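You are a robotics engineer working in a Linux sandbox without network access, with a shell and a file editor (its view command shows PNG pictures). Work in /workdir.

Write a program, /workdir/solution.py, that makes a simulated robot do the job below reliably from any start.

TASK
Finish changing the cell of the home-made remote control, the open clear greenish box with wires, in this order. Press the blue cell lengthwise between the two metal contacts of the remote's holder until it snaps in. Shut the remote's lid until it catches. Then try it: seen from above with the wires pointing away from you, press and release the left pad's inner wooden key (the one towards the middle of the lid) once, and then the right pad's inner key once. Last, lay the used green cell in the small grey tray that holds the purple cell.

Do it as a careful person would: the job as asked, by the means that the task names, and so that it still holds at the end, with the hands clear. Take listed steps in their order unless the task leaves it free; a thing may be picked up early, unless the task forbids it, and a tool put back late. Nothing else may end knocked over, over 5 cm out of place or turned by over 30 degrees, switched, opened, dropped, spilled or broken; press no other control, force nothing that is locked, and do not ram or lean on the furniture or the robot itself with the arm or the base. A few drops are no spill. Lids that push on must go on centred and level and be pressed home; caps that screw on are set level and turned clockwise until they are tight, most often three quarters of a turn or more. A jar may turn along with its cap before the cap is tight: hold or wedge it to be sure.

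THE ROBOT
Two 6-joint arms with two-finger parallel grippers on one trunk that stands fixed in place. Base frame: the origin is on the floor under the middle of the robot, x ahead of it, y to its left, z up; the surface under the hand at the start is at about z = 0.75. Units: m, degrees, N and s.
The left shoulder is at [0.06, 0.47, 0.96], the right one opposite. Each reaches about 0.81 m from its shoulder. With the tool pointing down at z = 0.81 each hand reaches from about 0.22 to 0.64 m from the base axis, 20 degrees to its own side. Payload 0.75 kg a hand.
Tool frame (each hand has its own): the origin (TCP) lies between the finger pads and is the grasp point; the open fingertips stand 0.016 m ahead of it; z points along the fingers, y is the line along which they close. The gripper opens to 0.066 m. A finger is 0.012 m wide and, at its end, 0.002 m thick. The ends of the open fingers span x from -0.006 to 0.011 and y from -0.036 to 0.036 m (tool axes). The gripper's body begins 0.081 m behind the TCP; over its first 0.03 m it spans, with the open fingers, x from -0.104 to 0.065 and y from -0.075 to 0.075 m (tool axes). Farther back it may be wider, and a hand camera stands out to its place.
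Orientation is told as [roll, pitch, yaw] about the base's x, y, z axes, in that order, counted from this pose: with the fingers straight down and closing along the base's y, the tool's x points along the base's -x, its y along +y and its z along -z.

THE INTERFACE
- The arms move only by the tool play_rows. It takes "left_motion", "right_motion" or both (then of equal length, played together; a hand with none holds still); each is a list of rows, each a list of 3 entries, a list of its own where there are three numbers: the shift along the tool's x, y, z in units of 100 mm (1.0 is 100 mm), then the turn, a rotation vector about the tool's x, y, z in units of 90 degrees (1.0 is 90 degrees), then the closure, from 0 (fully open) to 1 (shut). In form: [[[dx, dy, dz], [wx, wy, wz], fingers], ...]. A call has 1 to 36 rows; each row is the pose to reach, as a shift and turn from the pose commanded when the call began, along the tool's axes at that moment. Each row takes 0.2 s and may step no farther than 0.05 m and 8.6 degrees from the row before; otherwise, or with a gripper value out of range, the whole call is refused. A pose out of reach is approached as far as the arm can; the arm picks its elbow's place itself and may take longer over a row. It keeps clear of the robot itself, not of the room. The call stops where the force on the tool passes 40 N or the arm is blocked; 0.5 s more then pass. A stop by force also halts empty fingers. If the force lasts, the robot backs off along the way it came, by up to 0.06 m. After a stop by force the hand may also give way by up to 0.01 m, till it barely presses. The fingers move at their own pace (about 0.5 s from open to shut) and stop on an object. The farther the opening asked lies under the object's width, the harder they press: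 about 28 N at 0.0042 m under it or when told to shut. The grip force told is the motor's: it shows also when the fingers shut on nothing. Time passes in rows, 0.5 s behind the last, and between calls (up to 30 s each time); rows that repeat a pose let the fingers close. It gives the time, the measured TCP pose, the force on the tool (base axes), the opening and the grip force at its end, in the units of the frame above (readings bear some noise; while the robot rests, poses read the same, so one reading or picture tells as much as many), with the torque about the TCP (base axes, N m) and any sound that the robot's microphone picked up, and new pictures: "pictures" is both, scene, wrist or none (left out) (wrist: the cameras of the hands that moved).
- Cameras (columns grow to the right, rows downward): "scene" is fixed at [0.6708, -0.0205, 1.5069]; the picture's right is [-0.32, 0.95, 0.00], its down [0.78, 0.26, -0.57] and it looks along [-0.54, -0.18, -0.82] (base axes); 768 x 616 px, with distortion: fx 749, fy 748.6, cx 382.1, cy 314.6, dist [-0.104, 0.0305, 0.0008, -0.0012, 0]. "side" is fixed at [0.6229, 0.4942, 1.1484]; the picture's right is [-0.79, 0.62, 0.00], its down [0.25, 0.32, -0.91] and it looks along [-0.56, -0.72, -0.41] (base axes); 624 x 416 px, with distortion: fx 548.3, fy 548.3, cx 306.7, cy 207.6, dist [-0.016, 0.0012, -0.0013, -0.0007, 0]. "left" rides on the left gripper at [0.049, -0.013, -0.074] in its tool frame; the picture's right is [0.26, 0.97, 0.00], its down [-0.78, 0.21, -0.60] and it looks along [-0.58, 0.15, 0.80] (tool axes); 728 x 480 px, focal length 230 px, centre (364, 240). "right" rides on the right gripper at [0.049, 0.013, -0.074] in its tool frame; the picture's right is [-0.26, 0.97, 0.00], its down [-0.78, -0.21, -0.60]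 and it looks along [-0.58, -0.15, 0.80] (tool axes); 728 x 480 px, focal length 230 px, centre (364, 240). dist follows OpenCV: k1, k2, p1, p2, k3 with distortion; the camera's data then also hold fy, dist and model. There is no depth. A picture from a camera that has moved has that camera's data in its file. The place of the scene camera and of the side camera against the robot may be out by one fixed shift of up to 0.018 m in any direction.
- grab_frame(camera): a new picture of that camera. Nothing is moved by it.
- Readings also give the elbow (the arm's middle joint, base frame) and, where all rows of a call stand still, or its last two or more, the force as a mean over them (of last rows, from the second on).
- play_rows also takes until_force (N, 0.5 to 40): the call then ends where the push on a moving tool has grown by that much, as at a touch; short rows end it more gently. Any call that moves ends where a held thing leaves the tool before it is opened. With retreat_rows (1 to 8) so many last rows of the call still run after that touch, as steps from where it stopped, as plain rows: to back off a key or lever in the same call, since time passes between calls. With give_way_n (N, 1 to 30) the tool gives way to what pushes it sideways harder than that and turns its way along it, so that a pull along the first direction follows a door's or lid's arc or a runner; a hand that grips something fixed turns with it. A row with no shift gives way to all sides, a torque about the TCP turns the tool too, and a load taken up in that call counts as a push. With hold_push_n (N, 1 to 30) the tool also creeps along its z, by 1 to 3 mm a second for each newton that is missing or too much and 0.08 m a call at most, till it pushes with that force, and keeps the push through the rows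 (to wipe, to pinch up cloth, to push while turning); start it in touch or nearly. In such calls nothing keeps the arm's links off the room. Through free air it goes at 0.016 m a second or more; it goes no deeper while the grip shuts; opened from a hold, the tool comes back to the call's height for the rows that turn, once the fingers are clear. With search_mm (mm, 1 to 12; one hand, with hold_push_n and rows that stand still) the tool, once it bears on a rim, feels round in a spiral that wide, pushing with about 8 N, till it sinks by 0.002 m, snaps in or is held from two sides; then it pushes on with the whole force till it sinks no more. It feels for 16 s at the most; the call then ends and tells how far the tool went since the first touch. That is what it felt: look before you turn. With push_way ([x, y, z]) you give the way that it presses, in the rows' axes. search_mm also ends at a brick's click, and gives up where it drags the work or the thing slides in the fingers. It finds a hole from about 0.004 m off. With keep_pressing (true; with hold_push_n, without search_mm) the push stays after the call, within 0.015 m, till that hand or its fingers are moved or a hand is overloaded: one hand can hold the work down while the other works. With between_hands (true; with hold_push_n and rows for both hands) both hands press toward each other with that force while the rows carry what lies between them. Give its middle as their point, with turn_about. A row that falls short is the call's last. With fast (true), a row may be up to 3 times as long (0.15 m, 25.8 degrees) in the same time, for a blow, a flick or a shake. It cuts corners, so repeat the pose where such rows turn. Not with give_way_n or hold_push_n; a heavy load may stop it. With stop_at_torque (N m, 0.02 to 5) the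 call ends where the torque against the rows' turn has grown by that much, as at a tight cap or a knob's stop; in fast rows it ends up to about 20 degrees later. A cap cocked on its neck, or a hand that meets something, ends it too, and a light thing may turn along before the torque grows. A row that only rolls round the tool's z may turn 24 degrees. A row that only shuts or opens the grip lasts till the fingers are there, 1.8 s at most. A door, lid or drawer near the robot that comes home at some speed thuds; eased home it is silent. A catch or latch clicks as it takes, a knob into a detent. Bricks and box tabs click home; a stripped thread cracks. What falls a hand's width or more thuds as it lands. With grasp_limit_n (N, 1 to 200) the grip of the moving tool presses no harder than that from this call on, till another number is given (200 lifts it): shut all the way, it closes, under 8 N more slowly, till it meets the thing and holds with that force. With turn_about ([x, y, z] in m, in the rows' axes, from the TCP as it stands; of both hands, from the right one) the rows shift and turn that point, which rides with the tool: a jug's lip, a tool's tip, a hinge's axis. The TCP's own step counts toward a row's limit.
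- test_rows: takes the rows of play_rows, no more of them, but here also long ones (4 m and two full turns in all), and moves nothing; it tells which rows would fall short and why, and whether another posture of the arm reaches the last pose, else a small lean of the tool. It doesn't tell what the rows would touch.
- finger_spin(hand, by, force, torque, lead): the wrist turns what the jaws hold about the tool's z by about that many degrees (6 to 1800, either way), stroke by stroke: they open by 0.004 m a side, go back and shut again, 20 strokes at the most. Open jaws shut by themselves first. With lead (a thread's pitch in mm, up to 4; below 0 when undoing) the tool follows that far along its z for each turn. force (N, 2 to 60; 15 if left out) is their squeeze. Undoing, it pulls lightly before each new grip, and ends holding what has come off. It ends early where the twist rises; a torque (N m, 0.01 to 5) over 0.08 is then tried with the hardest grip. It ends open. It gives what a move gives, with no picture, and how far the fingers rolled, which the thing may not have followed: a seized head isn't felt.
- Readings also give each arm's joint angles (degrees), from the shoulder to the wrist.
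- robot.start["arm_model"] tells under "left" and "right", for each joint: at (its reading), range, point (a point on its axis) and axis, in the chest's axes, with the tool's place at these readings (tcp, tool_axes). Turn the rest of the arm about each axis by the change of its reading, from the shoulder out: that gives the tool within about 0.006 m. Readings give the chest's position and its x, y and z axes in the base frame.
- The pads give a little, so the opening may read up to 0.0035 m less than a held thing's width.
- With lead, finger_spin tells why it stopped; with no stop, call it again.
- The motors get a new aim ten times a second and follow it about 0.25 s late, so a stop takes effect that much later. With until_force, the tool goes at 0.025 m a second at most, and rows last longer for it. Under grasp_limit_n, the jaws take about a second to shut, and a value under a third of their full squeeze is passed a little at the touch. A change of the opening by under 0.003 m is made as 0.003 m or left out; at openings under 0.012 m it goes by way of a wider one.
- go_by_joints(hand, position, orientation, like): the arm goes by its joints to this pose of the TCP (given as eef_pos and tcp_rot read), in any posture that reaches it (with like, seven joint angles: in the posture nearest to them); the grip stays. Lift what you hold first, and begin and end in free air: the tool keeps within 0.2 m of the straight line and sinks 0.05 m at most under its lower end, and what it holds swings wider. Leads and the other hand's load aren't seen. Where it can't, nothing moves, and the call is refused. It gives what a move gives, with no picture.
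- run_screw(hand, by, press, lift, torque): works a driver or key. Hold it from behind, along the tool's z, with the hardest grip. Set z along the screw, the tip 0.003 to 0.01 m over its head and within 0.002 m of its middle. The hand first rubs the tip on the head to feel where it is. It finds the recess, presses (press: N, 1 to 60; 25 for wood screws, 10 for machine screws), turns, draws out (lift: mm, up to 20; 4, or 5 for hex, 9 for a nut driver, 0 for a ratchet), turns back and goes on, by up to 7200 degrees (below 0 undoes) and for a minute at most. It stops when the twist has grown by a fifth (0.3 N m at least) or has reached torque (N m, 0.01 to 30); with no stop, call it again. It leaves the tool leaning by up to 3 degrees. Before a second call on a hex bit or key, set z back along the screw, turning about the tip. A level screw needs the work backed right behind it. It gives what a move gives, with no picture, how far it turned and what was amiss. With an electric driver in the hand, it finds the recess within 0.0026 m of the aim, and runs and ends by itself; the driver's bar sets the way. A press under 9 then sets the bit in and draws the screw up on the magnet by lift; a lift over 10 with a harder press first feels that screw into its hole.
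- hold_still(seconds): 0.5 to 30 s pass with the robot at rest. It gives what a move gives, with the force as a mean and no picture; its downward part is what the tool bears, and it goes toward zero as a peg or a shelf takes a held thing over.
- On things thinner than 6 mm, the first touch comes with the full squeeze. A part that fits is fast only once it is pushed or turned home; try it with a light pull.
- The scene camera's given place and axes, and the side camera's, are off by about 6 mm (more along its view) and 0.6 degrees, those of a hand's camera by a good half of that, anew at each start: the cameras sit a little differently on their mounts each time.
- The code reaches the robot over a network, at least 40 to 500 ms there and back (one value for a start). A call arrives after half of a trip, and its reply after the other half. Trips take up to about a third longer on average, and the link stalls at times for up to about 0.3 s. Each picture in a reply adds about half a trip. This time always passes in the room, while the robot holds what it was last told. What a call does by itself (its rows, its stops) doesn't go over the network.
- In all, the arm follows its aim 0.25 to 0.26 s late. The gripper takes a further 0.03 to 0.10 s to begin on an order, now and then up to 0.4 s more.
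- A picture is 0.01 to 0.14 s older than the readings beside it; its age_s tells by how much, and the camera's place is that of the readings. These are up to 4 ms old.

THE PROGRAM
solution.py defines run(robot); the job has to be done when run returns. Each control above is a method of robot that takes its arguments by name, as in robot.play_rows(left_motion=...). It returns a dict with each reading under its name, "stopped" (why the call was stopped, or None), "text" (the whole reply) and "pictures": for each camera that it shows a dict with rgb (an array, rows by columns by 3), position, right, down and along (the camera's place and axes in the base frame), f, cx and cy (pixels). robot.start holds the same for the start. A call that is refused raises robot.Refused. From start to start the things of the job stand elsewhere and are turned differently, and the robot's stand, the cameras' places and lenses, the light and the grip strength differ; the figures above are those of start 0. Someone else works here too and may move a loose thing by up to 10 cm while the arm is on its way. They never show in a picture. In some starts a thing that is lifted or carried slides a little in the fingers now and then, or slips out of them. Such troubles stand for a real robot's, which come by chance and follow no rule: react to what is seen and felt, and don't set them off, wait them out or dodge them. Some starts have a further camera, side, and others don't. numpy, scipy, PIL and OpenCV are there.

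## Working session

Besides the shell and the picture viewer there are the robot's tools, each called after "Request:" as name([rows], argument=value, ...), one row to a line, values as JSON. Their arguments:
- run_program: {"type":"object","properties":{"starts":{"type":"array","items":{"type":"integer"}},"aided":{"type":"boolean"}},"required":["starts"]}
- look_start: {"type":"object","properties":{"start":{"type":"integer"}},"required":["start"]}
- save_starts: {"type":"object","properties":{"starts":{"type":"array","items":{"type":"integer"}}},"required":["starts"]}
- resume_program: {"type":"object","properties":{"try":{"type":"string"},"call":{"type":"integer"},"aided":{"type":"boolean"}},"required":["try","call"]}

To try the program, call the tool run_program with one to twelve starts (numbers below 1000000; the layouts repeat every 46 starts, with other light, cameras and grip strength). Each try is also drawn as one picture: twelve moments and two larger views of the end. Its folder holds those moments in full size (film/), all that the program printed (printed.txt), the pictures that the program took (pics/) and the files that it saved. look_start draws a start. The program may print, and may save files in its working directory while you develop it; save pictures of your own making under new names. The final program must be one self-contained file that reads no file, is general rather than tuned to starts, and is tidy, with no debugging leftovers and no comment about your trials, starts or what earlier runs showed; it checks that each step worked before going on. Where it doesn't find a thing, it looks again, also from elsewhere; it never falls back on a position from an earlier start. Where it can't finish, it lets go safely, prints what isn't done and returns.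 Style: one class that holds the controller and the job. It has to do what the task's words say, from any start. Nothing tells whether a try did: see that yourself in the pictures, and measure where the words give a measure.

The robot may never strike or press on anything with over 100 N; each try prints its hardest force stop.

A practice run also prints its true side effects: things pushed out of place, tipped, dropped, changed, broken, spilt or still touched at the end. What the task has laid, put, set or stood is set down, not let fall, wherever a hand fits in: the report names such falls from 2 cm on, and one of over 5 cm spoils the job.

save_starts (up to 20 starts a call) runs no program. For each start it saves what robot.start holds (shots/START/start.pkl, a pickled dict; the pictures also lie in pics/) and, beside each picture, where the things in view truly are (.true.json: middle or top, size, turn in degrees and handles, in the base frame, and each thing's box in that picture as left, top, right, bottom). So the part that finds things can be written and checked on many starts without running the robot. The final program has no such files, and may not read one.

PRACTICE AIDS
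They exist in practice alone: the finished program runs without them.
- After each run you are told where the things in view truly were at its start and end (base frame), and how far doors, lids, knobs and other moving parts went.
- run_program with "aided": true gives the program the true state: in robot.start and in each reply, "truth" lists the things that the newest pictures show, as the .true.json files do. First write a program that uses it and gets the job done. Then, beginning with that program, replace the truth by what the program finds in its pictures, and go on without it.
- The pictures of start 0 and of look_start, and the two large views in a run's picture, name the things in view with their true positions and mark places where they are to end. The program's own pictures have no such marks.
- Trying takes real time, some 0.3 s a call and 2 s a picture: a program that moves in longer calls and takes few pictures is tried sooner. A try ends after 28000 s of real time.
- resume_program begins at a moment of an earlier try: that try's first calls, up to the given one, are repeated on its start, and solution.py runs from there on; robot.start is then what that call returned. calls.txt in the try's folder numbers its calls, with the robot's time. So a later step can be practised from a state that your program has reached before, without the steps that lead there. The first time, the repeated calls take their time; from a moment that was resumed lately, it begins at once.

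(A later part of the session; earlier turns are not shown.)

View /workdir/v/end096.png

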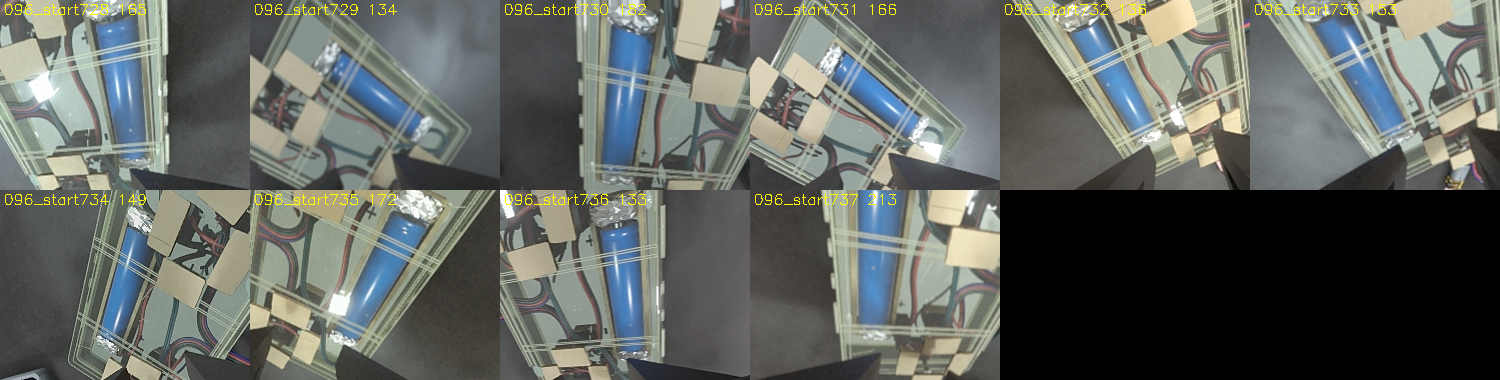

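View /workdir/runs/095_start721/film.png

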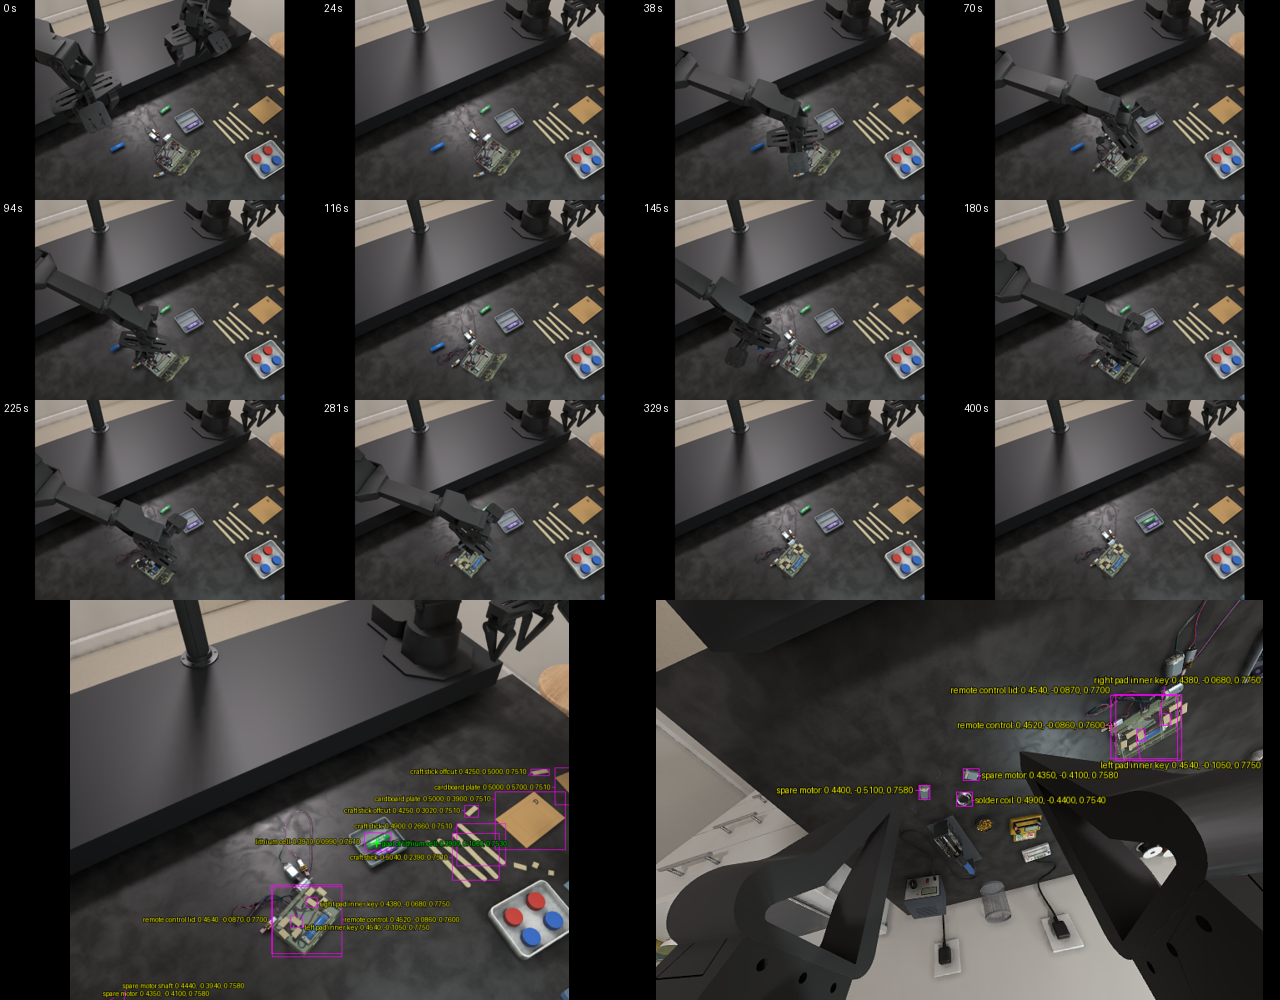

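```bash
cd /workdir && wc -l src/* && sed -n 1,330p src/60_job.py
```

```text
   56 src/10_geometry.py
   90 src/20_pictures.py
   60 src/25_fingers.py
  123 src/30_cells.py
  185 src/35_align.py
   51 src/37_models.py
   92 src/38_models.py
  140 src/40_arm.py
  145 src/50_plan.py
  835 src/60_job.py
 1777 total
# ---------------------------------------------------------------- the controller and the job

NAMES = {'remote': 'the remote', 'tray': 'the tray', 'blue': 'the blue cell', 'green': 'the green cell'}
OUTLOOKS = ((0.36, 0.13, 0), (0.5, 0.14, 0), (0.42, 0.2, 150), (0.34, 0.03, -80))
TRIES = 12


class CellChange:
    """Changes the remote's cell. A step that meets a setback raises RuntimeError and is begun anew."""

    def __init__(self, robot):
        self.robot = robot
        self.arms = []
        start = robot.start
        for name in HANDS:
            model = start['arm_model'][name]
            shoulder, elbow, wrist, tcp = (np.array(model['point'] + [model['tcp']]) + start['chest position'])[[1, 3, 5, 7]]
            mount = inv(view_of(start['pictures'][name]).pose) @ tool_pose(start[name + '_eef_pos'], start[name + '_tcp_rot'])
            self.arms.append(SimpleNamespace(
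                name=name, side=np.sign(shoulder[1]), shoulder=shoulder, upper=norm(elbow - shoulder), fore=norm(wrist - elbow),
                hand=norm(tcp - wrist), told_mount=mount, mount=mount, lag=LAG.copy(), caution=0.0, closure=0.0, parked=False,
                held=None))
        self.outlooks = [(camera, None) for camera in ('scene', 'side') if camera in start['pictures']]
        self.outlooks += [(arm, tool_pose((x, y * arm.side, 0.97), (0, 0, yaw * arm.side)))
                          for x, y, yaw in OUTLOOKS for arm in self.arms]
        self.next_outlook = {name: cycle(self.outlooks) for name in NAMES}
        self.places, self.rests, self.missing = {}, {}, set(NAMES)
        self.lid, self.loaded, self.highest_release = LID_OPEN, False, 0.0202
        self.heard, self.heard_before = '', {}
        self.read(start)

    # ------------------------------------------------------------ moving

    def read(self, reply):
        for arm in self.arms:
            arm.at = tool_pose(reply[arm.name + '_eef_pos'], reply[arm.name + '_tcp_rot'])
            arm.opening, arm.joints = reply[arm.name + '_opening'], list(reply[arm.name + '_joint angles'])
        self.heard += reply.get('heard') or ''
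        return reply

    def take_over(self, arm):
        """Makes the commanded pose, from which rows are counted, a known one."""
        for _ in range(4):
            arm.aim = arm.at
            angles = Rotation.from_matrix(arm.at[:3, :3] @ DOWN).as_euler('xyz', degrees=True)
            reply = self.robot.go_by_joints(hand=arm.name, position=arm.at[:3, 3].tolist(), orientation=angles.tolist(),
                                            like=arm.joints)
            if not self.read(reply)['stopped']:
                return

    def play(self, arm, aims, gap=None, fast=False):
        """Commands these poses one after the other, with the fingers gap apart; gives why that was stopped, if it was.

        Near full stretch the joints' friction alone can read as the limit force; an arm stopped there is stretched less later.
        """
        if gap is not None:
            arm.closure = float(np.clip(1 - gap / OPEN_GAP, 0, 1))
        aims, arm.parked = list(aims), False
        while aims:
            rows, last, back = [], arm.aim, inv(arm.aim)
            while aims and len(rows) < 36 and norm(rotvec(back @ last)) < 2.8:
                step = inv(last) @ aims[0]
                parts = np.ceil(max(norm(step[:3, 3]) / 0.045, norm(rotvec(step)) / 0.14) / (3 if fast else 1))
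                last = aims.pop(0) if parts <= 1 else last @ rigid(step[:3, 3] / parts, rotvec(step) / parts)
                row = back @ last
                rows.append([(row[:3, 3] * 10).tolist(), (rotvec(row) * 2 / np.pi).tolist(), arm.closure])
            arm.aim = last
            reply = self.read(self.robot.play_rows(**{arm.name + '_motion': rows}, pictures='none', fast=fast))
            if reply['stopped'] or any('out of reach' in key for key in reply):
                self.take_over(arm)
            if 'force' in (reply['stopped'] or '') and stretch(arm, arm.at) > PRESS_STRETCH:
                arm.caution = min(arm.caution + 0.005, 0.015)
            if reply['stopped'] and (arm.held or 'left the tool' not in reply['stopped']):
                return reply['stopped']
        return None

    def move(self, arm, *goals, pace=0.03, gap=None):
        self.follow(arm, way_through(arm, arm.at, goals, pace), gap)

    def follow(self, arm, poses, gap=None, second_try=False):
        """Takes the tool through the poses and learns from where it lands how far its joints lag.

        A move that is stopped by force near full stretch is taken up once more.
        """
        aims, travel = aims_for(arm, poses)
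        stopped = self.play(arm, [pose_of(arm, q) for q in aims + aims[-1:]], gap)
        if stopped and 'force' in stopped and stretch(arm, arm.at) > 0.9 and not second_try:
            reached = np.argmin([norm(joints_of(arm, pose) - joints_of(arm, arm.at)) for pose in poses])
            return self.follow(arm, way_between(arm, arm.at, poses[reached], 0.005) + poses[reached + 1:], gap, True)
        if stopped:
            raise RuntimeError(f'the {arm.name} arm was stopped ({stopped})')
        ways = (travel < 0).astype(int), np.arange(6)
        miss = joints_of(arm, arm.at) - joints_of(arm, arm.aim) - arm.lag[ways]
        arm.lag[ways] += 0.5 * np.clip(miss - miss[2] * INWARD, -0.01, 0.01) * (np.abs(travel) > 0.01)
        arm.lag = np.clip(arm.lag, LAG - 0.01, LAG + 0.01 + 0.025 * SHOULDER)

    def set_gap(self, arm, gap):
        self.play(arm, [arm.aim] * 3, gap)

    def rise(self, arm, height):
        """Draws the hand back along its fingers till their tips are this high over the table."""
        missing = TABLE + height - carry(arm.at, TIP)[2]
        if missing > 0.006:
            goal = arm.at @ rigid((0, 0, missing / arm.at[2, 2]))
            self.move(arm, leaned(arm, goal, max(EASY_STRETCH, stretch(arm, arm.at) - 0.4 * missing)), pace=0.012)

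    def park(self, arm):
        if not arm.parked:
            self.rise(arm, HOVER)
            self.move(arm, tool_pose((0.3, 0.42 * arm.side, 1.0), (0, 0, 0)), pace=0.04, gap=OPEN_GAP)
            arm.parked = True

    def travel(self, arm, goal, gap=None):
        """Goes to a pose clear of the remote's lid, with the other arm out of the way; a held cell is watched on the way."""
        for other in self.arms:
            if other is not arm:
                self.park(other)
        self.rise(arm, CARRY_HEIGHT if arm.held else min(HOVER, carry(goal, TIP)[2] - TABLE))
        goals = route(arm, goal, max(gap or 0, arm.opening), self.obstacles(), self.lid_middle())
        if not arm.held:
            return self.move(arm, *goals, gap=gap)
        poses = way_through(arm, arm.at, goals, 0.018)
        for first in range(0, len(poses), 6):
            if first:
                self.look(arm)
            self.move(arm, *poses[first:first + 6], pace=0.02)

    def lid_middle(self):
        return carry(self.places.get('remote', np.eye(4)), lid_point(self.lid, 0.04, 0))

    def obstacles(self):
        if 'remote' not in self.places:
            return PLATFORM
        return np.vstack([PLATFORM, carry(self.places['remote'], np.vstack([BOX_POINTS, carry(lid_pose(self.lid), LID_POINTS)]))])

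    def approach(self, arm, name, goal, lifts, tolerance, gap=None):
        """Closes in on a thing by stages and looks again at each; goal(lift) is the tool's pose by its latest place.

        The tolerance is along the tool's axes.
        """
        stage = 0
        for _ in range(len(lifts) + 7):
            span = stretch(arm, goal(0))
            if abs(joints_of(arm, goal(0))[5]) > MOST_ROLL:
                raise RuntimeError(f'the wrist cannot turn far enough for {NAMES[name]}')
            if stage == 0:
                span -= len(lifts) * STRETCH_STEP
                self.travel(arm, leaned(arm, goal(lifts[0]), span, span), gap)
            else:
                self.follow(arm, fine_way(arm, arm.at, goal(lifts[stage]), span, 0.008))
            self.track(arm, name)
            miss = carry(inv(arm.at) @ goal(lifts[stage]), TIP) - TIP
            if norm(miss) > 0.01 + lifts[stage] / 4:
                stage = 0
            elif stage + 1 < len(lifts):
                stage += 1
            elif all(np.abs(miss) < tolerance):
                return
            else:
                tolerance = 1.4 * tolerance
        raise RuntimeError(f'the hand did not settle at {NAMES[name]}')

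    def push(self, arm, contact, force, shove=0):
        """Goes on to the pose contact, presses the remote with a force and comes back in one call; gives what was heard.

        A shove along the holder is added once the force bears.
        """
        down = fine_way(arm, arm.at, contact, stretch(arm, arm.at), 0.004)
        bottom = joints_of(arm, down[-1])
        back = joint_way(arm, bottom, joints_of(arm, arm.at) - 0.02 * SHOULDER, 0.008)
        aims, turn = aims_for(arm, down + back)[0], len(aims_for(arm, down)[0])
        shares = ((0, 0.25), (0, 0.5), (0, 0.75), (0.3, 1), (0.6, 1), (1, 1), (1, 1), (1, 1), (0.3, 0.5))
        loads = [self.places['remote'][:3, :3] @ (along * shove, 0, -onto * force) for along, onto in shares]
        aims[turn:turn] = [aims[turn - 1] + give_of(arm, bottom, load) for load in loads]
        earlier = len(self.heard)
        if self.play(arm, [pose_of(arm, q) for q in aims + aims[-1:]]):
            self.move(arm, back[-1], pace=0.008)
        return self.heard[earlier:]

    def rock(self, arm, poses, force):
        """Braces a finger in the first pose, goes through the others under a force and lifts the hand off at once."""
        down = joint_way(arm, joints_of(arm, arm.at), joints_of(arm, poses[0]), 0.004)
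        aims, landed = aims_for(arm, down + poses[1:])[0], len(aims_for(arm, down)[0])
        give = give_of(arm, joints_of(arm, poses[-1]), -force * self.places['remote'][:3, 2])
        aims[landed:] = [aims[landed - 1] + share * give for share in (0.5, 1, 1, 1)] + [q + give for q in aims[landed:]]
        self.play(arm, [pose_of(arm, q) for q in aims + aims[-1:]])
        slack = np.where(SHOULDER, joints_of(arm, arm.at) - arm.lag[1], joints_of(arm, arm.aim))
        self.play(arm, [pose_of(arm, slack - lift * SHOULDER) for lift in (0.045, 0.075, 0.1, 0.1)], fast=True)

    # ------------------------------------------------------------ looking

    def grab(self, camera):
        return view_of(self.robot.grab_frame(camera=camera)['pictures'][camera])

    def look(self, arm):
        """A picture of the hand's camera; it also tells how a held cell lies in the fingers now."""
        view = arm.view = self.grab(arm.name)
        arm.at = view.tool = view.pose @ arm.told_mount
        view.pose = view.tool @ inv(arm.mount)
        mask_fingers(view, arm.mount, arm.opening)
        if arm.held:
            self.check_grip(arm, view)
            mask_out(view, cell_outline(view, arm.mount @ arm.held.cell)[0])
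        return view

    def calibrate(self, arm):
        """Finds how the camera sits on the hand by looking at the fingers against a wall."""
        gaps = (OPEN_GAP, 0.03)
        for pitch, yaw in ((-55, 0), (-65, 35), (-45, -25)):
            self.move(arm, tool_pose((0.45, 0.3 * arm.side, 1.05), (0, pitch, yaw * arm.side)), pace=0.04)
            views = []
            for gap in gaps:
                self.set_gap(arm, gap)
                views.append(self.grab(arm.name))
            mount, share = fit_mount(views, gaps, arm.told_mount)
            if share > 0.75:
                arm.mount = mount
                return

    def find(self, view, name):
        """Seeks a thing in a picture, first where it was; notes its place and tells whether it was found."""
        known = None if name in self.missing else self.places[name]
        place = self.find_cell(view, name, known) if name in HUES else self.find_model(view, name, known, self.lid)[0]
        if place is not None:
            self.places[name] = place
            self.missing.discard(name)
        return place is not None

    def find_cell(self, view, colour, known):
        if known is None:
            return next(iter(cells_in(view, colour)), None)
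        level = level_cell(known[:3, 3], known[:3, 0] * (1, 1, 0))
        place, share, visible = fit_cell([view], colour, level, (0.004, 0.004, 0.007, 0.06, 0.1))
        if share < 0.75 or visible < 0.3:
            others = [other for other in cells_in(view, colour) if norm(other[:3, 3] - known[:3, 3]) < 0.15]
            if others:
                place = others[0]
            elif share < 0.3 or visible < 0.3 or not has_colour(view, place, colour):
                return None
        return level_cell(place[:3, 3], place[:3, 0] * np.sign(place[:3, 0] @ known[:3, 0]))

    def find_model(self, view, name, known, lid):
        """The pose of the tray, or of the remote with its lid open so far, and how well that suits the picture."""
        def unmoved(place):
            return known is not None and norm(place[:3, 3] - known[:3, 3]) < 0.006

        def rated(place, score):
            if name == 'tray':
                score += 0.17 if has_colour(view, place @ rigid(PURPLE_AT), 'purple') else 0.08 if unmoved(place) else -0.17
                score -= max(0, norm(place[:2, 2]) - 0.1)
            return place, score * (abs(place[2, 3] - TABLE) < 0.06 and place[2, 2] > 0.7)

        models = TRAYS if name == 'tray' else [remote_model(lid)]
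        if name == 'remote' and lid > LID_AJAR:
            view = without_cell(view, 'blue')
        slides = () if known is None else TRAY_SLIDES if name == 'tray' else (0,)
        near = [rated(place, score - 0.04 * bool(slide)) for model in models for slide in slides for place, score in [
            align(view, model, known @ rigid((slide, 0, 0)), [0.006] * 3 + [0.03] * 3, (0.003, 0.0015, 0.0007))]]
        found = [(place, score + 0.1) for place, score in near]
        if not any(score > 0.55 for _, score in near):
            if near and name == 'tray':
                known = frame(known[:3, 3], (0, 0, 1), known[:3, 0])
            guesses = [rigid(shift) @ known for shift in lattice([-16, 0, 16], [-16, 0, 16], [0]) if near]
            found += [search(view, model, guesses, rated) for model in models]
        place, score = max(found, key=lambda one: one[1] * (not near or norm(one[0][:3, 3] - known[:3, 3]) < 0.14))
        return (place if score > 0.48 or (score > 0.42 and unmoved(place)) else None), score

    def track(self, arm, name):
        if not self.find(self.look(arm), name):
            self.missing.add(name)
            raise RuntimeError(f'{NAMES[name]} is not where it was')
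        return self.places[name]

    def survey(self, name):
        """Seeks a thing from one outlook after another, going on where the last search for it left off."""
        for camera, pose in islice(self.next_outlook[name], len(self.outlooks)):
            if pose is None:
                for arm in self.arms:
                    self.park(arm)
            else:
                self.travel(camera, reachable(camera, pose), OPEN_GAP)
            if self.find(self.grab(camera) if pose is None else self.look(camera), name):
                return
        raise RuntimeError(f'{NAMES[name]} was not found')

    def handiest(self, name, points, across=(1, 0, 0)):
        """The arm that works most easily at these points of a thing, and the side for its camera: across or opposite."""
        def poses(side):
            return [self.places[name] @ tip_at(point, side) for point in points]

        def twist(side):
            rolls = [abs(joints_of(arm, leaned(arm, pose))[5]) for pose in poses(side)]
            return max(rolls) + 0.15 * norm(rotvec(inv(arm.at) @ poses(side)[0]))

        arm = min(self.arms, key=lambda arm: 0.1 * arm.parked + max(
            stretch(arm, pose) + overreach(arm, pose) for pose in poses(across)))
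        return arm, min(np.outer((1, -1), across), key=twist)

    def hover(self, arm, name, across):
        """Looks at a thing from above, with the camera on the side across."""
        point = (*(self.places[name][:2, 3] + 0.015 * across[:2]), TABLE + HOVER)
        self.travel(arm, reachable(arm, tip_at(point, across)), OPEN_GAP)
        return self.track(arm, name)

    def inspect(self, name):
        """Finds a thing if its place is not known, and takes a close look at it, past the lid; gives the arm that looked."""
        if name in self.missing:
            self.survey(name)
        for _ in range(3):
            arm, side = self.handiest(name, [(0, 0, 0)])
            before = self.places[name]
            across = before[:3, :3] @ side
            if name == 'blue':
                away = (before[:3, 3] - self.lid_middle()) * (1, 1, 0)
                across = unit(away) if norm(away) < 0.11 else across
            if norm(self.hover(arm, name, across)[:2, 3] - before[:2, 3]) < 0.022:
                break
        self.next_outlook[name] = cycle(self.outlooks)
        return arm

    def find_plus_end(self, arm):
        """Lets the blue cell's x axis point to its plus end; looks from more sides while that is in doubt."""
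        across, lead = arm.at[:3, 0], groove_lead(arm.view, self.places['blue'])
        for turn in (0.9, -0.9, 2.0, -2.0):
            if abs(lead) < 0.1:
                place = self.hover(arm, 'blue', carry(rigid(turn=(0, 0, turn)), across))
                lead += groove_lead(arm.view, place)
        self.places['blue'] = self.places['blue'] @ rigid(turn=(0, 0, np.pi * (lead < 0)))

    # ------------------------------------------------------------ handling a cell
```

```bash
cd /workdir && sed -n 330,760p src/60_job.py
```

```text
    # ------------------------------------------------------------ handling a cell

    def check_grip(self, arm, view):
        """Makes sure that the cell is still held well, and measures how it lies between the fingers."""
        held = arm.held
        if not 0.009 < arm.opening < 0.0145:
            self.give_up_cell(arm)
            raise RuntimeError(f'{NAMES[held.colour]} has left the fingers')
        cell, share, _ = fit_cell([view], held.colour, view.tool @ held.taken, (0.003, 0.0007, 0.0015, 0.06, 0.01))
        if share < 0.7:
            cell, share, _ = fit_cell([view], held.colour, view.tool @ held.cell, (0.008, 0.0007, 0.004, 0.2, 0.01),
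                                      (16, 12, 8, 5, 3, 2))
            held.taken = inv(view.tool) @ cell if share > 0.7 else held.taken
        if share > 0.5:
            held.cell = inv(view.tool) @ cell
        slide = inv(held.first) @ held.cell
        if held.firm and (share < 0.35 or abs(slide[2, 0]) > 0.2 or slide[2, 3] < -0.004):
            held.firm = False
            raise RuntimeError(f'{NAMES[held.colour]} has slid in the fingers')

    def give_up_cell(self, arm):
        place = arm.at @ arm.held.cell
        self.places[arm.held.colour], arm.held = level_cell(place[:3, 3], place[:3, 0]), None

    def awkwardness(self, places, gap, grips=GRIPS):
        """For each arm and each grip, how awkward it is on a cell at the best of these places."""
        obstacles = self.obstacles()
        return np.array([[min(easiest_roll(arm, place, grip, gap, obstacles)[0] for place in places) for grip in grips]
                         for arm in self.arms])

    def pick_gap(self, colour):
        """How far the fingers open for a cell: less where it lies in the remote."""
        inside = colour == 'blue' and all(np.abs((inv(self.places['remote']) @ self.places[colour])[:2, 3]) < mm(50, 38))
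        return BERTHS['remote'].gap if inside else PICK_GAP

    def pick(self, colour, costs):
        """Takes a cell with the arm and the grip that cost least; gives the arm.

        For a cell that lies in the remote the hand steers by the remote, which shows better.
        """
        index, choice = np.unravel_index(costs.argmin(), costs.shape)
        arm, grip, planned, gap = self.arms[index], GRIPS[choice], self.places[colour], self.pick_gap(colour)
        roll = easiest_roll(arm, planned, grip, gap, self.obstacles())[1]
        guide, within = colour, np.eye(4)
        if gap < PICK_GAP:
            guide, within, grip = 'remote', self.measure_cell(self.inspect('remote')), rigid(mm(0, 0, 0.9)) @ grip

        def goal(lift):
            place = self.places[guide] @ within
            if norm(place[:3, 3] - planned[:3, 3]) > 0.045 or place[:3, 0] @ planned[:3, 0] < 0.9:
                raise RuntimeError(f'{NAMES[colour]} has moved')
            return leaned(arm, holding(place, rigid((0, 0, lift)) @ grip, roll))

        self.approach(arm, guide, goal, (0.1, 0.05, 0.02, 0), mm(6, 3, 1.8) if guide == colour else mm(4, 1.5, 1.5), gap)
        cell = inv(arm.view.tool) @ self.places[guide] @ within
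        cell = level_cell(cell[:3, 3] * (1, 0, 1), cell[:3, 0] * (1, 0, 1), (0, 0, -1))
        self.set_gap(arm, 0)
        arm.held = SimpleNamespace(colour=colour, cell=cell, taken=cell, first=cell, firm=True)
        if guide == colour:
            self.rests[colour] = self.draw_from_under_lid(arm) @ self.places[colour]
        elif not self.comes_free(arm):
            self.leave_in_remote(arm)
            raise RuntimeError('the cell sticks in the holder')
        self.rise(arm, CARRY_HEIGHT)
        self.look(arm)
        return arm

    def draw_from_under_lid(self, arm):
        """Carries the held cell low over the table till the open lid no longer hangs over it; gives that shift."""
        remote = self.places['remote']
        x, y, _ = carry(inv(remote) @ arm.at @ arm.held.cell, lattice(range(-24, 25, 8), [0], [0])).T
        depths = y[(abs(x) < 0.062) & (y < HINGE[1]) & (self.lid == LID_OPEN)] + LID_SHADOW
        shift = rigid(-depths.max(initial=0) * remote[:3, 1])
        if depths.max(initial=0) > 0.003:
            self.move(arm, rigid((0, 0, 0.006)) @ shift @ arm.at, pace=0.008)
        return shift

    def comes_free(self, arm):
        """Lifts the hand a little out of the remote; if that comes along, it is set down again. Tells whether it stayed."""
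        start, place = arm.at, self.places['remote']
        self.move(arm, leaned(arm, start @ rigid((0, 0, -0.013)), stretch(arm, start)), pace=0.004)
        self.places['remote'] = rigid((0, 0, 0.005)) @ place
        if self.find(self.look(arm), 'remote') and carry(inv(place) @ self.places['remote'], SEAT)[2] < SEAT[2] + 0.005:
            return True
        self.places['remote'] = place
        self.move(arm, start, pace=0.004)
        return False

    def leave_in_remote(self, arm):
        """Lets go of the cell. Fingers that clasp the holder open wider; those that jam in it shut and try a little higher."""
        self.give_up_cell(arm)
        self.loaded = True
        for left in range(5, -1, -1):
            gap = max(LOOSE_GAP, arm.opening + LEAST_CHANGE)
            self.set_gap(arm, gap)
            if arm.opening > gap + 0.001:
                self.set_gap(arm, arm.opening + LEAST_CHANGE)
            if self.comes_free(arm) or not left:
                break
            self.set_gap(arm, 0)
            self.move(arm, leaned(arm, arm.at @ rigid((0, 0, -0.003)), stretch(arm, arm.at)), pace=0.004)
        self.rise(arm, 0.05)

    def let_go(self, arm, gap):
        self.give_up_cell(arm)
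        self.set_gap(arm, gap)
        self.move(arm, leaned(arm, arm.at @ rigid((0, 0, -0.008)), stretch(arm, arm.at)), pace=0.004)
        self.rise(arm, 0.05)

    def lower(self, arm, name, shift=np.eye(4)):
        """Brings the held cell to its berth in the remote or the tray, shifted so in its own frame."""
        berth, obstacles, grip = BERTHS[name], self.obstacles(), inv(arm.held.cell)
        (cost, roll), target = min(((easiest_roll(arm, self.places[name] @ place, grip, berth.gap, obstacles), place @ shift)
                                    for place in berth.places), key=lambda one: one[0])
        spare = max(0, berth.floor - fingertips(holding(target, grip, roll), arm.opening)[:, 2].min())

        def goal(lift):
            aside = rigid(np.multiply(berth.lead, lift > 0.02) + np.array([0, 0, spare]))
            pose = self.places[name] @ aside @ holding(target, rigid((0, 0, lift)) @ inv(arm.held.cell), roll)
            if lift < 0.02 and strain(arm, pose) > cost + 25:
                raise RuntimeError(f'{NAMES[name]} has moved out of reach for this grip')
            return leaned(arm, pose, about=arm.held.cell[:3, 3])

        self.approach(arm, name, goal, berth.lifts, berth.tolerance)

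    def insert(self, arm):
        """Feels for a contact with the dipped end of the held cell, then levels the cell and leaves it between the contacts.

        The end nearer to the shoulder is dipped, so that levelling takes the arm outward.
        """
        higher = 0.0005
        for leeway in mm(1.9, 2.3, 2.7, 3.1, 3.6, 4.5):
            way = np.sign(carry(inv(self.places['remote']), arm.shoulder)[0])
            self.lower(arm, 'remote', rigid((-way * 0.005, 0, higher), (0, way * DIP, 0)))
            grip = arm.held.cell
            cell = met = self.feel_for_contact(arm, grip, way)
            past = way * (met[0, 3] - SEAT[0]) - 0.0012
            if abs(past) > leeway:
                higher -= 0.0013 * np.sign(past)
                continue
            for again in range(3):
                guided = cell[2, 3] - over_rails(inv(self.places['remote']) @ arm.at, arm.opening) < GUIDED_HEIGHT
                slide = way * 0.0025 if guided else met[0, 3] - way * 0.0005 - cell[0, 3]
                cell = self.shift_cell(arm, grip, slide, LAID_HEIGHT, cell[2, 0] + way * 0.015)
                room = over_rails(inv(self.places['remote']) @ arm.at, arm.opening)
                spare, beyond = min(cell[2, 3] - LAID_HEIGHT, room), way * (cell[0, 3] - met[0, 3])
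                laid = spare < 0.0018 or (again and cell[2, 3] < met[2, 3] - 0.0015)
                aside = abs(cell[1, 3] - SEAT[1])
                if abs(cell[2, 0]) < 0.06 and room > -0.001 and laid and aside < 0.003 and -0.0025 < beyond < 0.0008:
                    break
            if spare < 0.0045 and aside < 0.0035 and -0.0027 < beyond < leeway / 2:
                if cell[2, 3] < self.highest_release:
                    return self.leave_in_remote(arm)
                self.highest_release += 0.0008
                raise RuntimeError('the blue cell sits too high in the fingers to be let go')
        raise RuntimeError('the blue cell did not go between the contacts')

    def feel_for_contact(self, arm, grip, way):
        """Swings the held cell along the holder by steps till the remote stops it or goes along; gives its pose there."""
        cell = first = inv(self.places['remote']) @ arm.at @ grip
        step = gained = 0.0035
        while gained > 0.4 * step and way * (cell[0, 3] - SEAT[0]) < 0.006:
            before, cell = cell, self.shift_cell(arm, grip, way * step, first[2, 3], -way * step / arm.hand)
            gained = way * (cell[0, 3] - before[0, 3])
        return cell

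    def shift_cell(self, arm, grip, slide, height, turn):
        """Slides the held cell along the holder, lowers it to a height and turns it; gives its new pose in the remote."""
        hand = inv(self.places['remote']) @ arm.at
        middle = carry(hand, grip[:3, 3])
        goal = rigid((slide, 0.6 * (SEAT[1] - middle[1]), 0)) @ turned(hand, (0, turn, 0), middle)
        drop = min(middle[2] - height, over_rails(goal, arm.opening))
        goal = self.places['remote'] @ rigid((0, 0, -drop)) @ goal
        span = np.clip(stretch(arm, goal), stretch(arm, arm.at), FULL_STRETCH)
        self.follow(arm, fine_way(arm, arm.at, goal, span, 0.0015, np.inf))
        return inv(self.track(arm, 'remote')) @ arm.at @ grip

    def free_spot(self, first, second):
        """A bare place on the table that both arms reach well; the first one looks for it."""
        outlook = tool_pose((0.31, 0.07 * first.side + 0.05 * second.side, 1.0), (0, 0, 0))
        self.travel(first, reachable(first, outlook), OPEN_GAP)
        points, seen, taken = bare_table(self.look(first))
        room = cKDTree(np.vstack([points[taken | ~seen], self.obstacles()])[:, :2]).query(points[:, :2])[0]
        far = np.max([norm(points[:, :2] - arm.shoulder[:2], axis=1) for arm in (first, second)], axis=0)
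        cost = (np.maximum(0, 0.055 - room) / 0.01) ** 2 + (np.maximum(0, far - 0.54) / 0.03) ** 2
        cost += (np.maximum(0, 0.3 - points[:, 0]) / 0.02) ** 2 + norm(points - outlook[:3, 3], axis=1)
        return points[cost.argmin()]

    def set_down(self, arm, place):
        """Lays the held cell on the table."""
        grip = inv(arm.held.cell if arm.held.firm else arm.held.first)
        roll = easiest_roll(arm, place, grip, PICK_GAP, self.obstacles())[1]
        above, near, down = (reachable(arm, rigid((0, 0, lift)) @ holding(place, grip, roll), MOST_STRETCH)
                             for lift in (CARRY_HEIGHT, 0.012, -0.003))
        self.travel(arm, above)
        self.look(arm)
        self.move(arm, near, pace=0.008)
        self.play(arm, [pose_of(arm, q) for q in aims_for(arm, way_between(arm, arm.at, down, 0.003) + [down])[0]])
        self.let_go(arm, PICK_GAP)

    def fetch(self, colour, name):
        """Takes up a cell with a grip that suits its berth too; where none does, it is laid down in between. Gives the arm."""
        berths = [self.places[name] @ place for place in BERTHS[name].places]
        here = self.awkwardness([self.places[colour]], self.pick_gap(colour))
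        there = self.awkwardness(berths, BERTHS[name].gap)
        if (here + there).min() > here.min() + there.min() + 2.5:
            first, second = self.arms[here.min(1).argmin()], self.arms[there.min(1).argmin()]
            spot = self.free_spot(first, second)
            swing = np.subtract(*(np.arctan2(*(point - second.shoulder)[1::-1]) for point in (spot, berths[0][:3, 3])))
            axis = carry(rigid(turn=(0, 0, swing)), berths[0][:3, 0] * (1, 1, 0))
            spot = level_cell((*spot[:2], self.places[colour][2, 3]), axis)
            self.set_down(self.pick(colour, here + self.awkwardness([spot], PICK_GAP)), spot)
            here = self.awkwardness([self.places[colour]], PICK_GAP)
        return self.pick(colour, here + there)

    def cell_in(self, arm, colour, name):
        """The cell's pose in the frame of the remote or the tray, both taken from the hand's last picture."""
        if not self.find(arm.view, colour):
            self.missing.add(colour)
            self.loaded &= colour != 'blue'
            raise RuntimeError(f'{NAMES[colour]} is not in {NAMES[name]}')
        return inv(self.places[name]) @ self.places[colour]

    # ------------------------------------------------------------ making room

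    def clear_leads(self, name):
        """Looks at the remote or the tray and takes off the leads that lie in the way; gives the arm that looked."""
        for aside in (*CLEARINGS[name].asides, None):
            arm = self.inspect(name)
            crossings = leads_over(arm.view, self.places[name], CLEARINGS[name].ridges)
            if len(crossings) < 2 or aside is None:
                return arm
            self.pull_lead(name, crossings, aside)

    def pull_lead(self, name, crossings, aside):
        """Pinches a lead between its crossings and leaves it at a place beside the thing, on the side where it lay."""
        clearing = CLEARINGS[name]
        middle = (crossings.min(0) + crossings.max(0)) / 2
        way = unit(middle - clearing.source)
        across = np.cross((0, 0, 1), way)
        spread = max(np.ptp(crossings @ across), clearing.least_spread)
        widest = min(spread + 0.022, clearing.gap)
        grip = (middle - clearing.inward * spread * way) * (1, 1, 0) + (0, 0, clearing.height)
        aside = aside * (np.sign(middle[0]), 1, 1)
        arm, side = self.handiest(name, [grip, aside], across)

        def goal(lift, gap=widest):
            pose = leaned(arm, self.places[name] @ tip_at(grip + (0, 0, lift), side))
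            low = fingertips(inv(self.places[name]) @ pose, gap)[:, 2].min()
            return rigid((clearing.height + lift - low) * self.places[name][:3, 2]) @ pose

        for higher in mm(0, 1.5):
            self.approach(arm, name, goal, mm(60, 30, 12, 0) + higher, mm(4, 4, 1), widest)
            for gap in np.linspace(widest, 0.008, 4)[1:]:
                self.follow(arm, fine_way(arm, arm.at, goal(higher, gap), stretch(arm, arm.at), 0.004), gap)
            self.set_gap(arm, 0)
            shift, pinch = (self.places[name][:3, :3] @ (aside - grip)) * (1, 1, 0), arm.at
            free = name == 'tray' or self.comes_free(arm)
            if free:
                self.move(arm, *(leaned(arm, rigid(share * shift + (0, 0, lift)) @ pinch)
                                 for share, lift in ((0, 0.02), (0.3, 0.035), (0.8, 0.035), (1, 0.008))), pace=0.006)
            self.set_gap(arm, 0.02)
            self.rise(arm, HOVER)
            if free:
                return

    def place_remote(self):
        """Looks at the blue cell; gives the arm that looked.

        The remote is drawn away from the cell while its lid is in the way, and nearer while its holder needs a steep lean.
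        """
        for allowed in (0.6, 1.7, 3, None):
            arm, cell, remote = self.inspect('blue'), self.places['blue'], self.places['remote']
            if not allowed or self.pick_gap('blue') < PICK_GAP:
                return arm
            worker, berth = self.handiest('remote', [SEAT])[0], BERTHS['remote']
            far = stretch(worker, remote @ tip_at(SEAT, (1, 0, 0))) > 1
            if norm((cell[:3, 3] - self.lid_middle())[:2]) < 0.075 and self.awkwardness([cell], PICK_GAP).min() > allowed:
                self.drag_remote(0.035 * unit((HINGE - carry(inv(remote), cell[:3, 3])) * (1, 1, 0)))
            elif far and self.awkwardness([remote @ berth.places[0]], berth.gap).min() > 1.7:
                self.drag_remote(0.04 * unit((carry(inv(remote), worker.shoulder) - SEAT) * (1, 1, 0)))
            else:
                return arm

    def drag_remote(self, shift):
        """Draws the remote over the table by a shift of its own frame, with the shut fingers in its empty holder."""
        (arm, side), way = self.handiest('remote', [SEAT]), unit(shift)

        def goal(lift, ahead=0):
            return leaned(arm, self.places['remote'] @ tip_at(SEAT + ahead + (0.008 * way[0], 0, lift - 0.003), side))

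        self.approach(arm, 'remote', goal, (0.06, 0.03, 0.012, 0), mm(5, 3, 2), 0)
        self.move(arm, goal(0, shift + 0.005 * way), goal(0, shift), pace=0.004)
        self.places['remote'] = self.places['remote'] @ rigid(shift)
        self.rise(arm, HOVER)
        self.inspect('remote')

    # ------------------------------------------------------------ the steps of the job

    def load_cell(self):
        arm = self.clear_leads('remote')
        if not self.loaded and 'snap' not in self.heard:
            self.find_plus_end(self.place_remote())
            arm = self.fetch('blue', 'remote')
            self.insert(arm)
        for force in (12, 17, 22, 22, 25, None):
            if 'snap' in self.heard:
                return
            cell = self.measure_cell(arm)
            if not on_holder(cell) or not force or (force > 22 and is_seated(cell)):
                break
            arm = self.press_cell(cell, force)
        if not is_seated(cell):
            self.loaded = False
            raise RuntimeError('the blue cell did not snap in' if on_holder(cell) else 'the blue cell lies askew on the holder')

    def measure_cell(self, arm):
        """The blue cell's pose in the remote, from two pictures taken side by side."""
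        views, side = [], (np.sign(self.places['remote'][:3, 0] @ arm.at[:3, 0]), 0, 0)
        for aside in mm(4, 54):
            pose = self.places['remote'] @ frame(SEAT + (0, aside, 0), (0, 0, -1), side) @ rigid(-IN_SIGHT)
            self.travel(arm, reachable(arm, pose, about=IN_SIGHT), 0 if views else 0.025)
            place = self.track(arm, 'remote')
            views.append(SimpleNamespace(**{**vars(arm.view), 'pose': inv(place) @ arm.view.pose}))
            if len(views) == 1:
                cell = self.cell_in(arm, 'blue', 'remote')
        sight = cell[:3, 3] - views[0].pose[:3, 3]
        cell[:3, 3] += sight * (SEAT[2] + 0.004 - cell[2, 3]) / sight[2]
        fits = [fit_cell(views, 'blue', cell @ rigid((slide, 0, 0)), (0.003, 0.003, 0.006, 0.2, 0.05)) for slide in mm(0, -7, 7)]
        return max(fits, key=lambda fit: round(fit[1], 1))[0]

    def press_cell(self, cell, force):
        """Presses the cell down with the fingers a little apart, towards its raised end; gives the arm.

        An end that lies on top of a contact is shoved off it.
        """
        slope = cell[2, 0] * np.sign(cell[0, 0])
        seat = rigid(SEAT + (np.clip(0.2 * slope, -0.014, 0.014), 0, 0))
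        grips = [rigid((0, 0, GRIP_DEPTH + 0.006)) @ grip for grip in GRIPS if abs(carry(grip, TIP)[0]) < 0.005]
        costs = self.awkwardness([self.places['remote'] @ seat], PRESS_GAP, grips)
        costs += [[0.5 * arm.parked + 0.1 * norm(rotvec(inv(arm.at) @ self.places['remote'] @ grip)) for grip in grips]
                  for arm in self.arms]
        index, choice = np.unravel_index(costs.argmin(), costs.shape)
        arm, grip = self.arms[index], grips[choice]
        roll = easiest_roll(arm, self.places['remote'] @ seat, grip, PRESS_GAP, self.obstacles())[1]

        def goal(lift):
            return leaned(arm, self.places['remote'] @ rigid((0, 0, lift)) @ holding(seat, grip, roll), PRESS_STRETCH)

        self.approach(arm, 'remote', goal, (0.035, 0.022, 0.013), mm(4, 1.5, 4), PRESS_GAP)
        self.push(arm, goal(0), force, -np.sign(slope) * (force + 6) * (abs(slope) > 0.13))
        return arm

    def shut_lid(self):
        if self.lid == LID_OPEN:
            self.clear_leads('remote')
        else:
            self.gauge_lid()
        arm, side = self.handiest('remote', [lid_point(LID_OPEN, 0.06, 0.01), CATCH])
        if self.lid == LID_OPEN:
            self.raise_lid(arm, side)
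        if self.lid > 0.1:
            self.swing_lid(arm, side)
        for force in (10, 16, 22):
            heard = self.press_lid(arm, side, force)
            self.lid = 0.0
            if 'click' in heard:
                self.rise(arm, 0.06)
                self.track(arm, 'remote')
                return
        raise RuntimeError('the lid did not catch')

    def gauge_lid(self):
        """Looks from above how far a lid that was moved stands open."""
        place, (arm, side) = self.places['remote'], self.handiest('remote', [(0, 0, 0)])
        self.travel(arm, reachable(arm, tip_at((*place[:2, 3], TABLE + HOVER), place[:3, :3] @ side)), OPEN_GAP)
        view = self.look(arm)
        self.lid = max(LID_STAGES, key=lambda lid: self.find_model(view, 'remote', place, lid)[1])
        self.inspect('remote')

    def raise_lid(self, arm, side):
        """Stands the lid up between both fingers, since a push from behind would only slide the light remote along."""
        end = self.places['remote'] @ lid_pose(np.radians(80)) @ tip_at(HINGE + mm(2, 36, 3), side, (0, -1, 0))
        hand = inv(self.places['remote']) @ leaned(arm, end, PRESS_STRETCH)
        forward = hand[:3, 1] * np.sign(hand[1, 1])

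        def straddle(angle, lift=0.0):
            inner, outer = lid_point(angle, 0.036, 0.002), lid_point(angle, LID_DEPTH, LID_THICKNESS)
            gap = (inner - outer) @ forward
            point = inner - gap / 2 * forward - lift * hand[:3, 2] + 0.008 * hand[0, 2] * np.array([1, 0, 0])
            return leaned(arm, self.places['remote'] @ tip_at(point, hand[:3, 0], hand[:3, 2])), max(gap, LID_THICKNESS) + 0.004

        self.approach(arm, 'remote', lambda lift: straddle(LID_OPEN, lift)[0], (0.065, 0.035, 0), mm(4, 5, 5), 0.052)
        for angle in np.linspace(LID_OPEN, np.arctan2(-hand[2, 2], -hand[1, 2]), 6):
            pose, gap = straddle(angle)
            self.move(arm, pose, pace=0.004, gap=gap)
        self.lid = LID_STAGES[-1]
        self.set_gap(arm, 0.035)
        self.rise(arm, HOVER)

    def swing_lid(self, arm, side):
        """Pushes the lid along its arc with the shut fingers."""
        def behind(angle, lift=0.0):
            point = lid_point(np.radians(angle), 0.06, 0.01) + (0, 0, lift)
            return leaned(arm, self.places['remote'] @ tip_at(point, side), PRESS_STRETCH)

        start = self.track(arm, 'remote')
        self.move(arm, behind(135, 0.055), gap=0)
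        self.move(arm, behind(135), pace=0.012)
        for first, last in ((125, 75), (68, 45), (38, 14)):
            self.move(arm, *(behind(angle) for angle in np.linspace(first, last, 5)), pace=0.006)
            self.lid = np.radians(last)
            if norm(self.track(arm, 'remote')[:3, 3] - start[:3, 3]) > 0.02:
                self.lid = LID_OPEN
                raise RuntimeError('the remote slid along instead of shutting')
        self.lid = np.radians(5)

    def press_lid(self, arm, side, force):
        """Presses the lid over its catch with the shut fingers; gives what was heard."""
        def goal(lift):
            pose = leaned(arm, self.places['remote'] @ tip_at(CATCH + (0, 0, lift), side), PRESS_STRETCH)
            return rigid(carry(pose, TIP) - lowest_tip(pose, 0)) @ pose

        self.approach(arm, 'remote', goal, (0.04, 0.022, 0.011), mm(2.5, 2.5, 5), 0)
        return self.push(arm, goal(0), force)

    def try_key(self, pad):
        """Presses a pad's inner key, never again once it has clicked.

        The arm's tremor would switch the key twice, so one finger is braced on the lid and the other rocked onto the key.
        """
```

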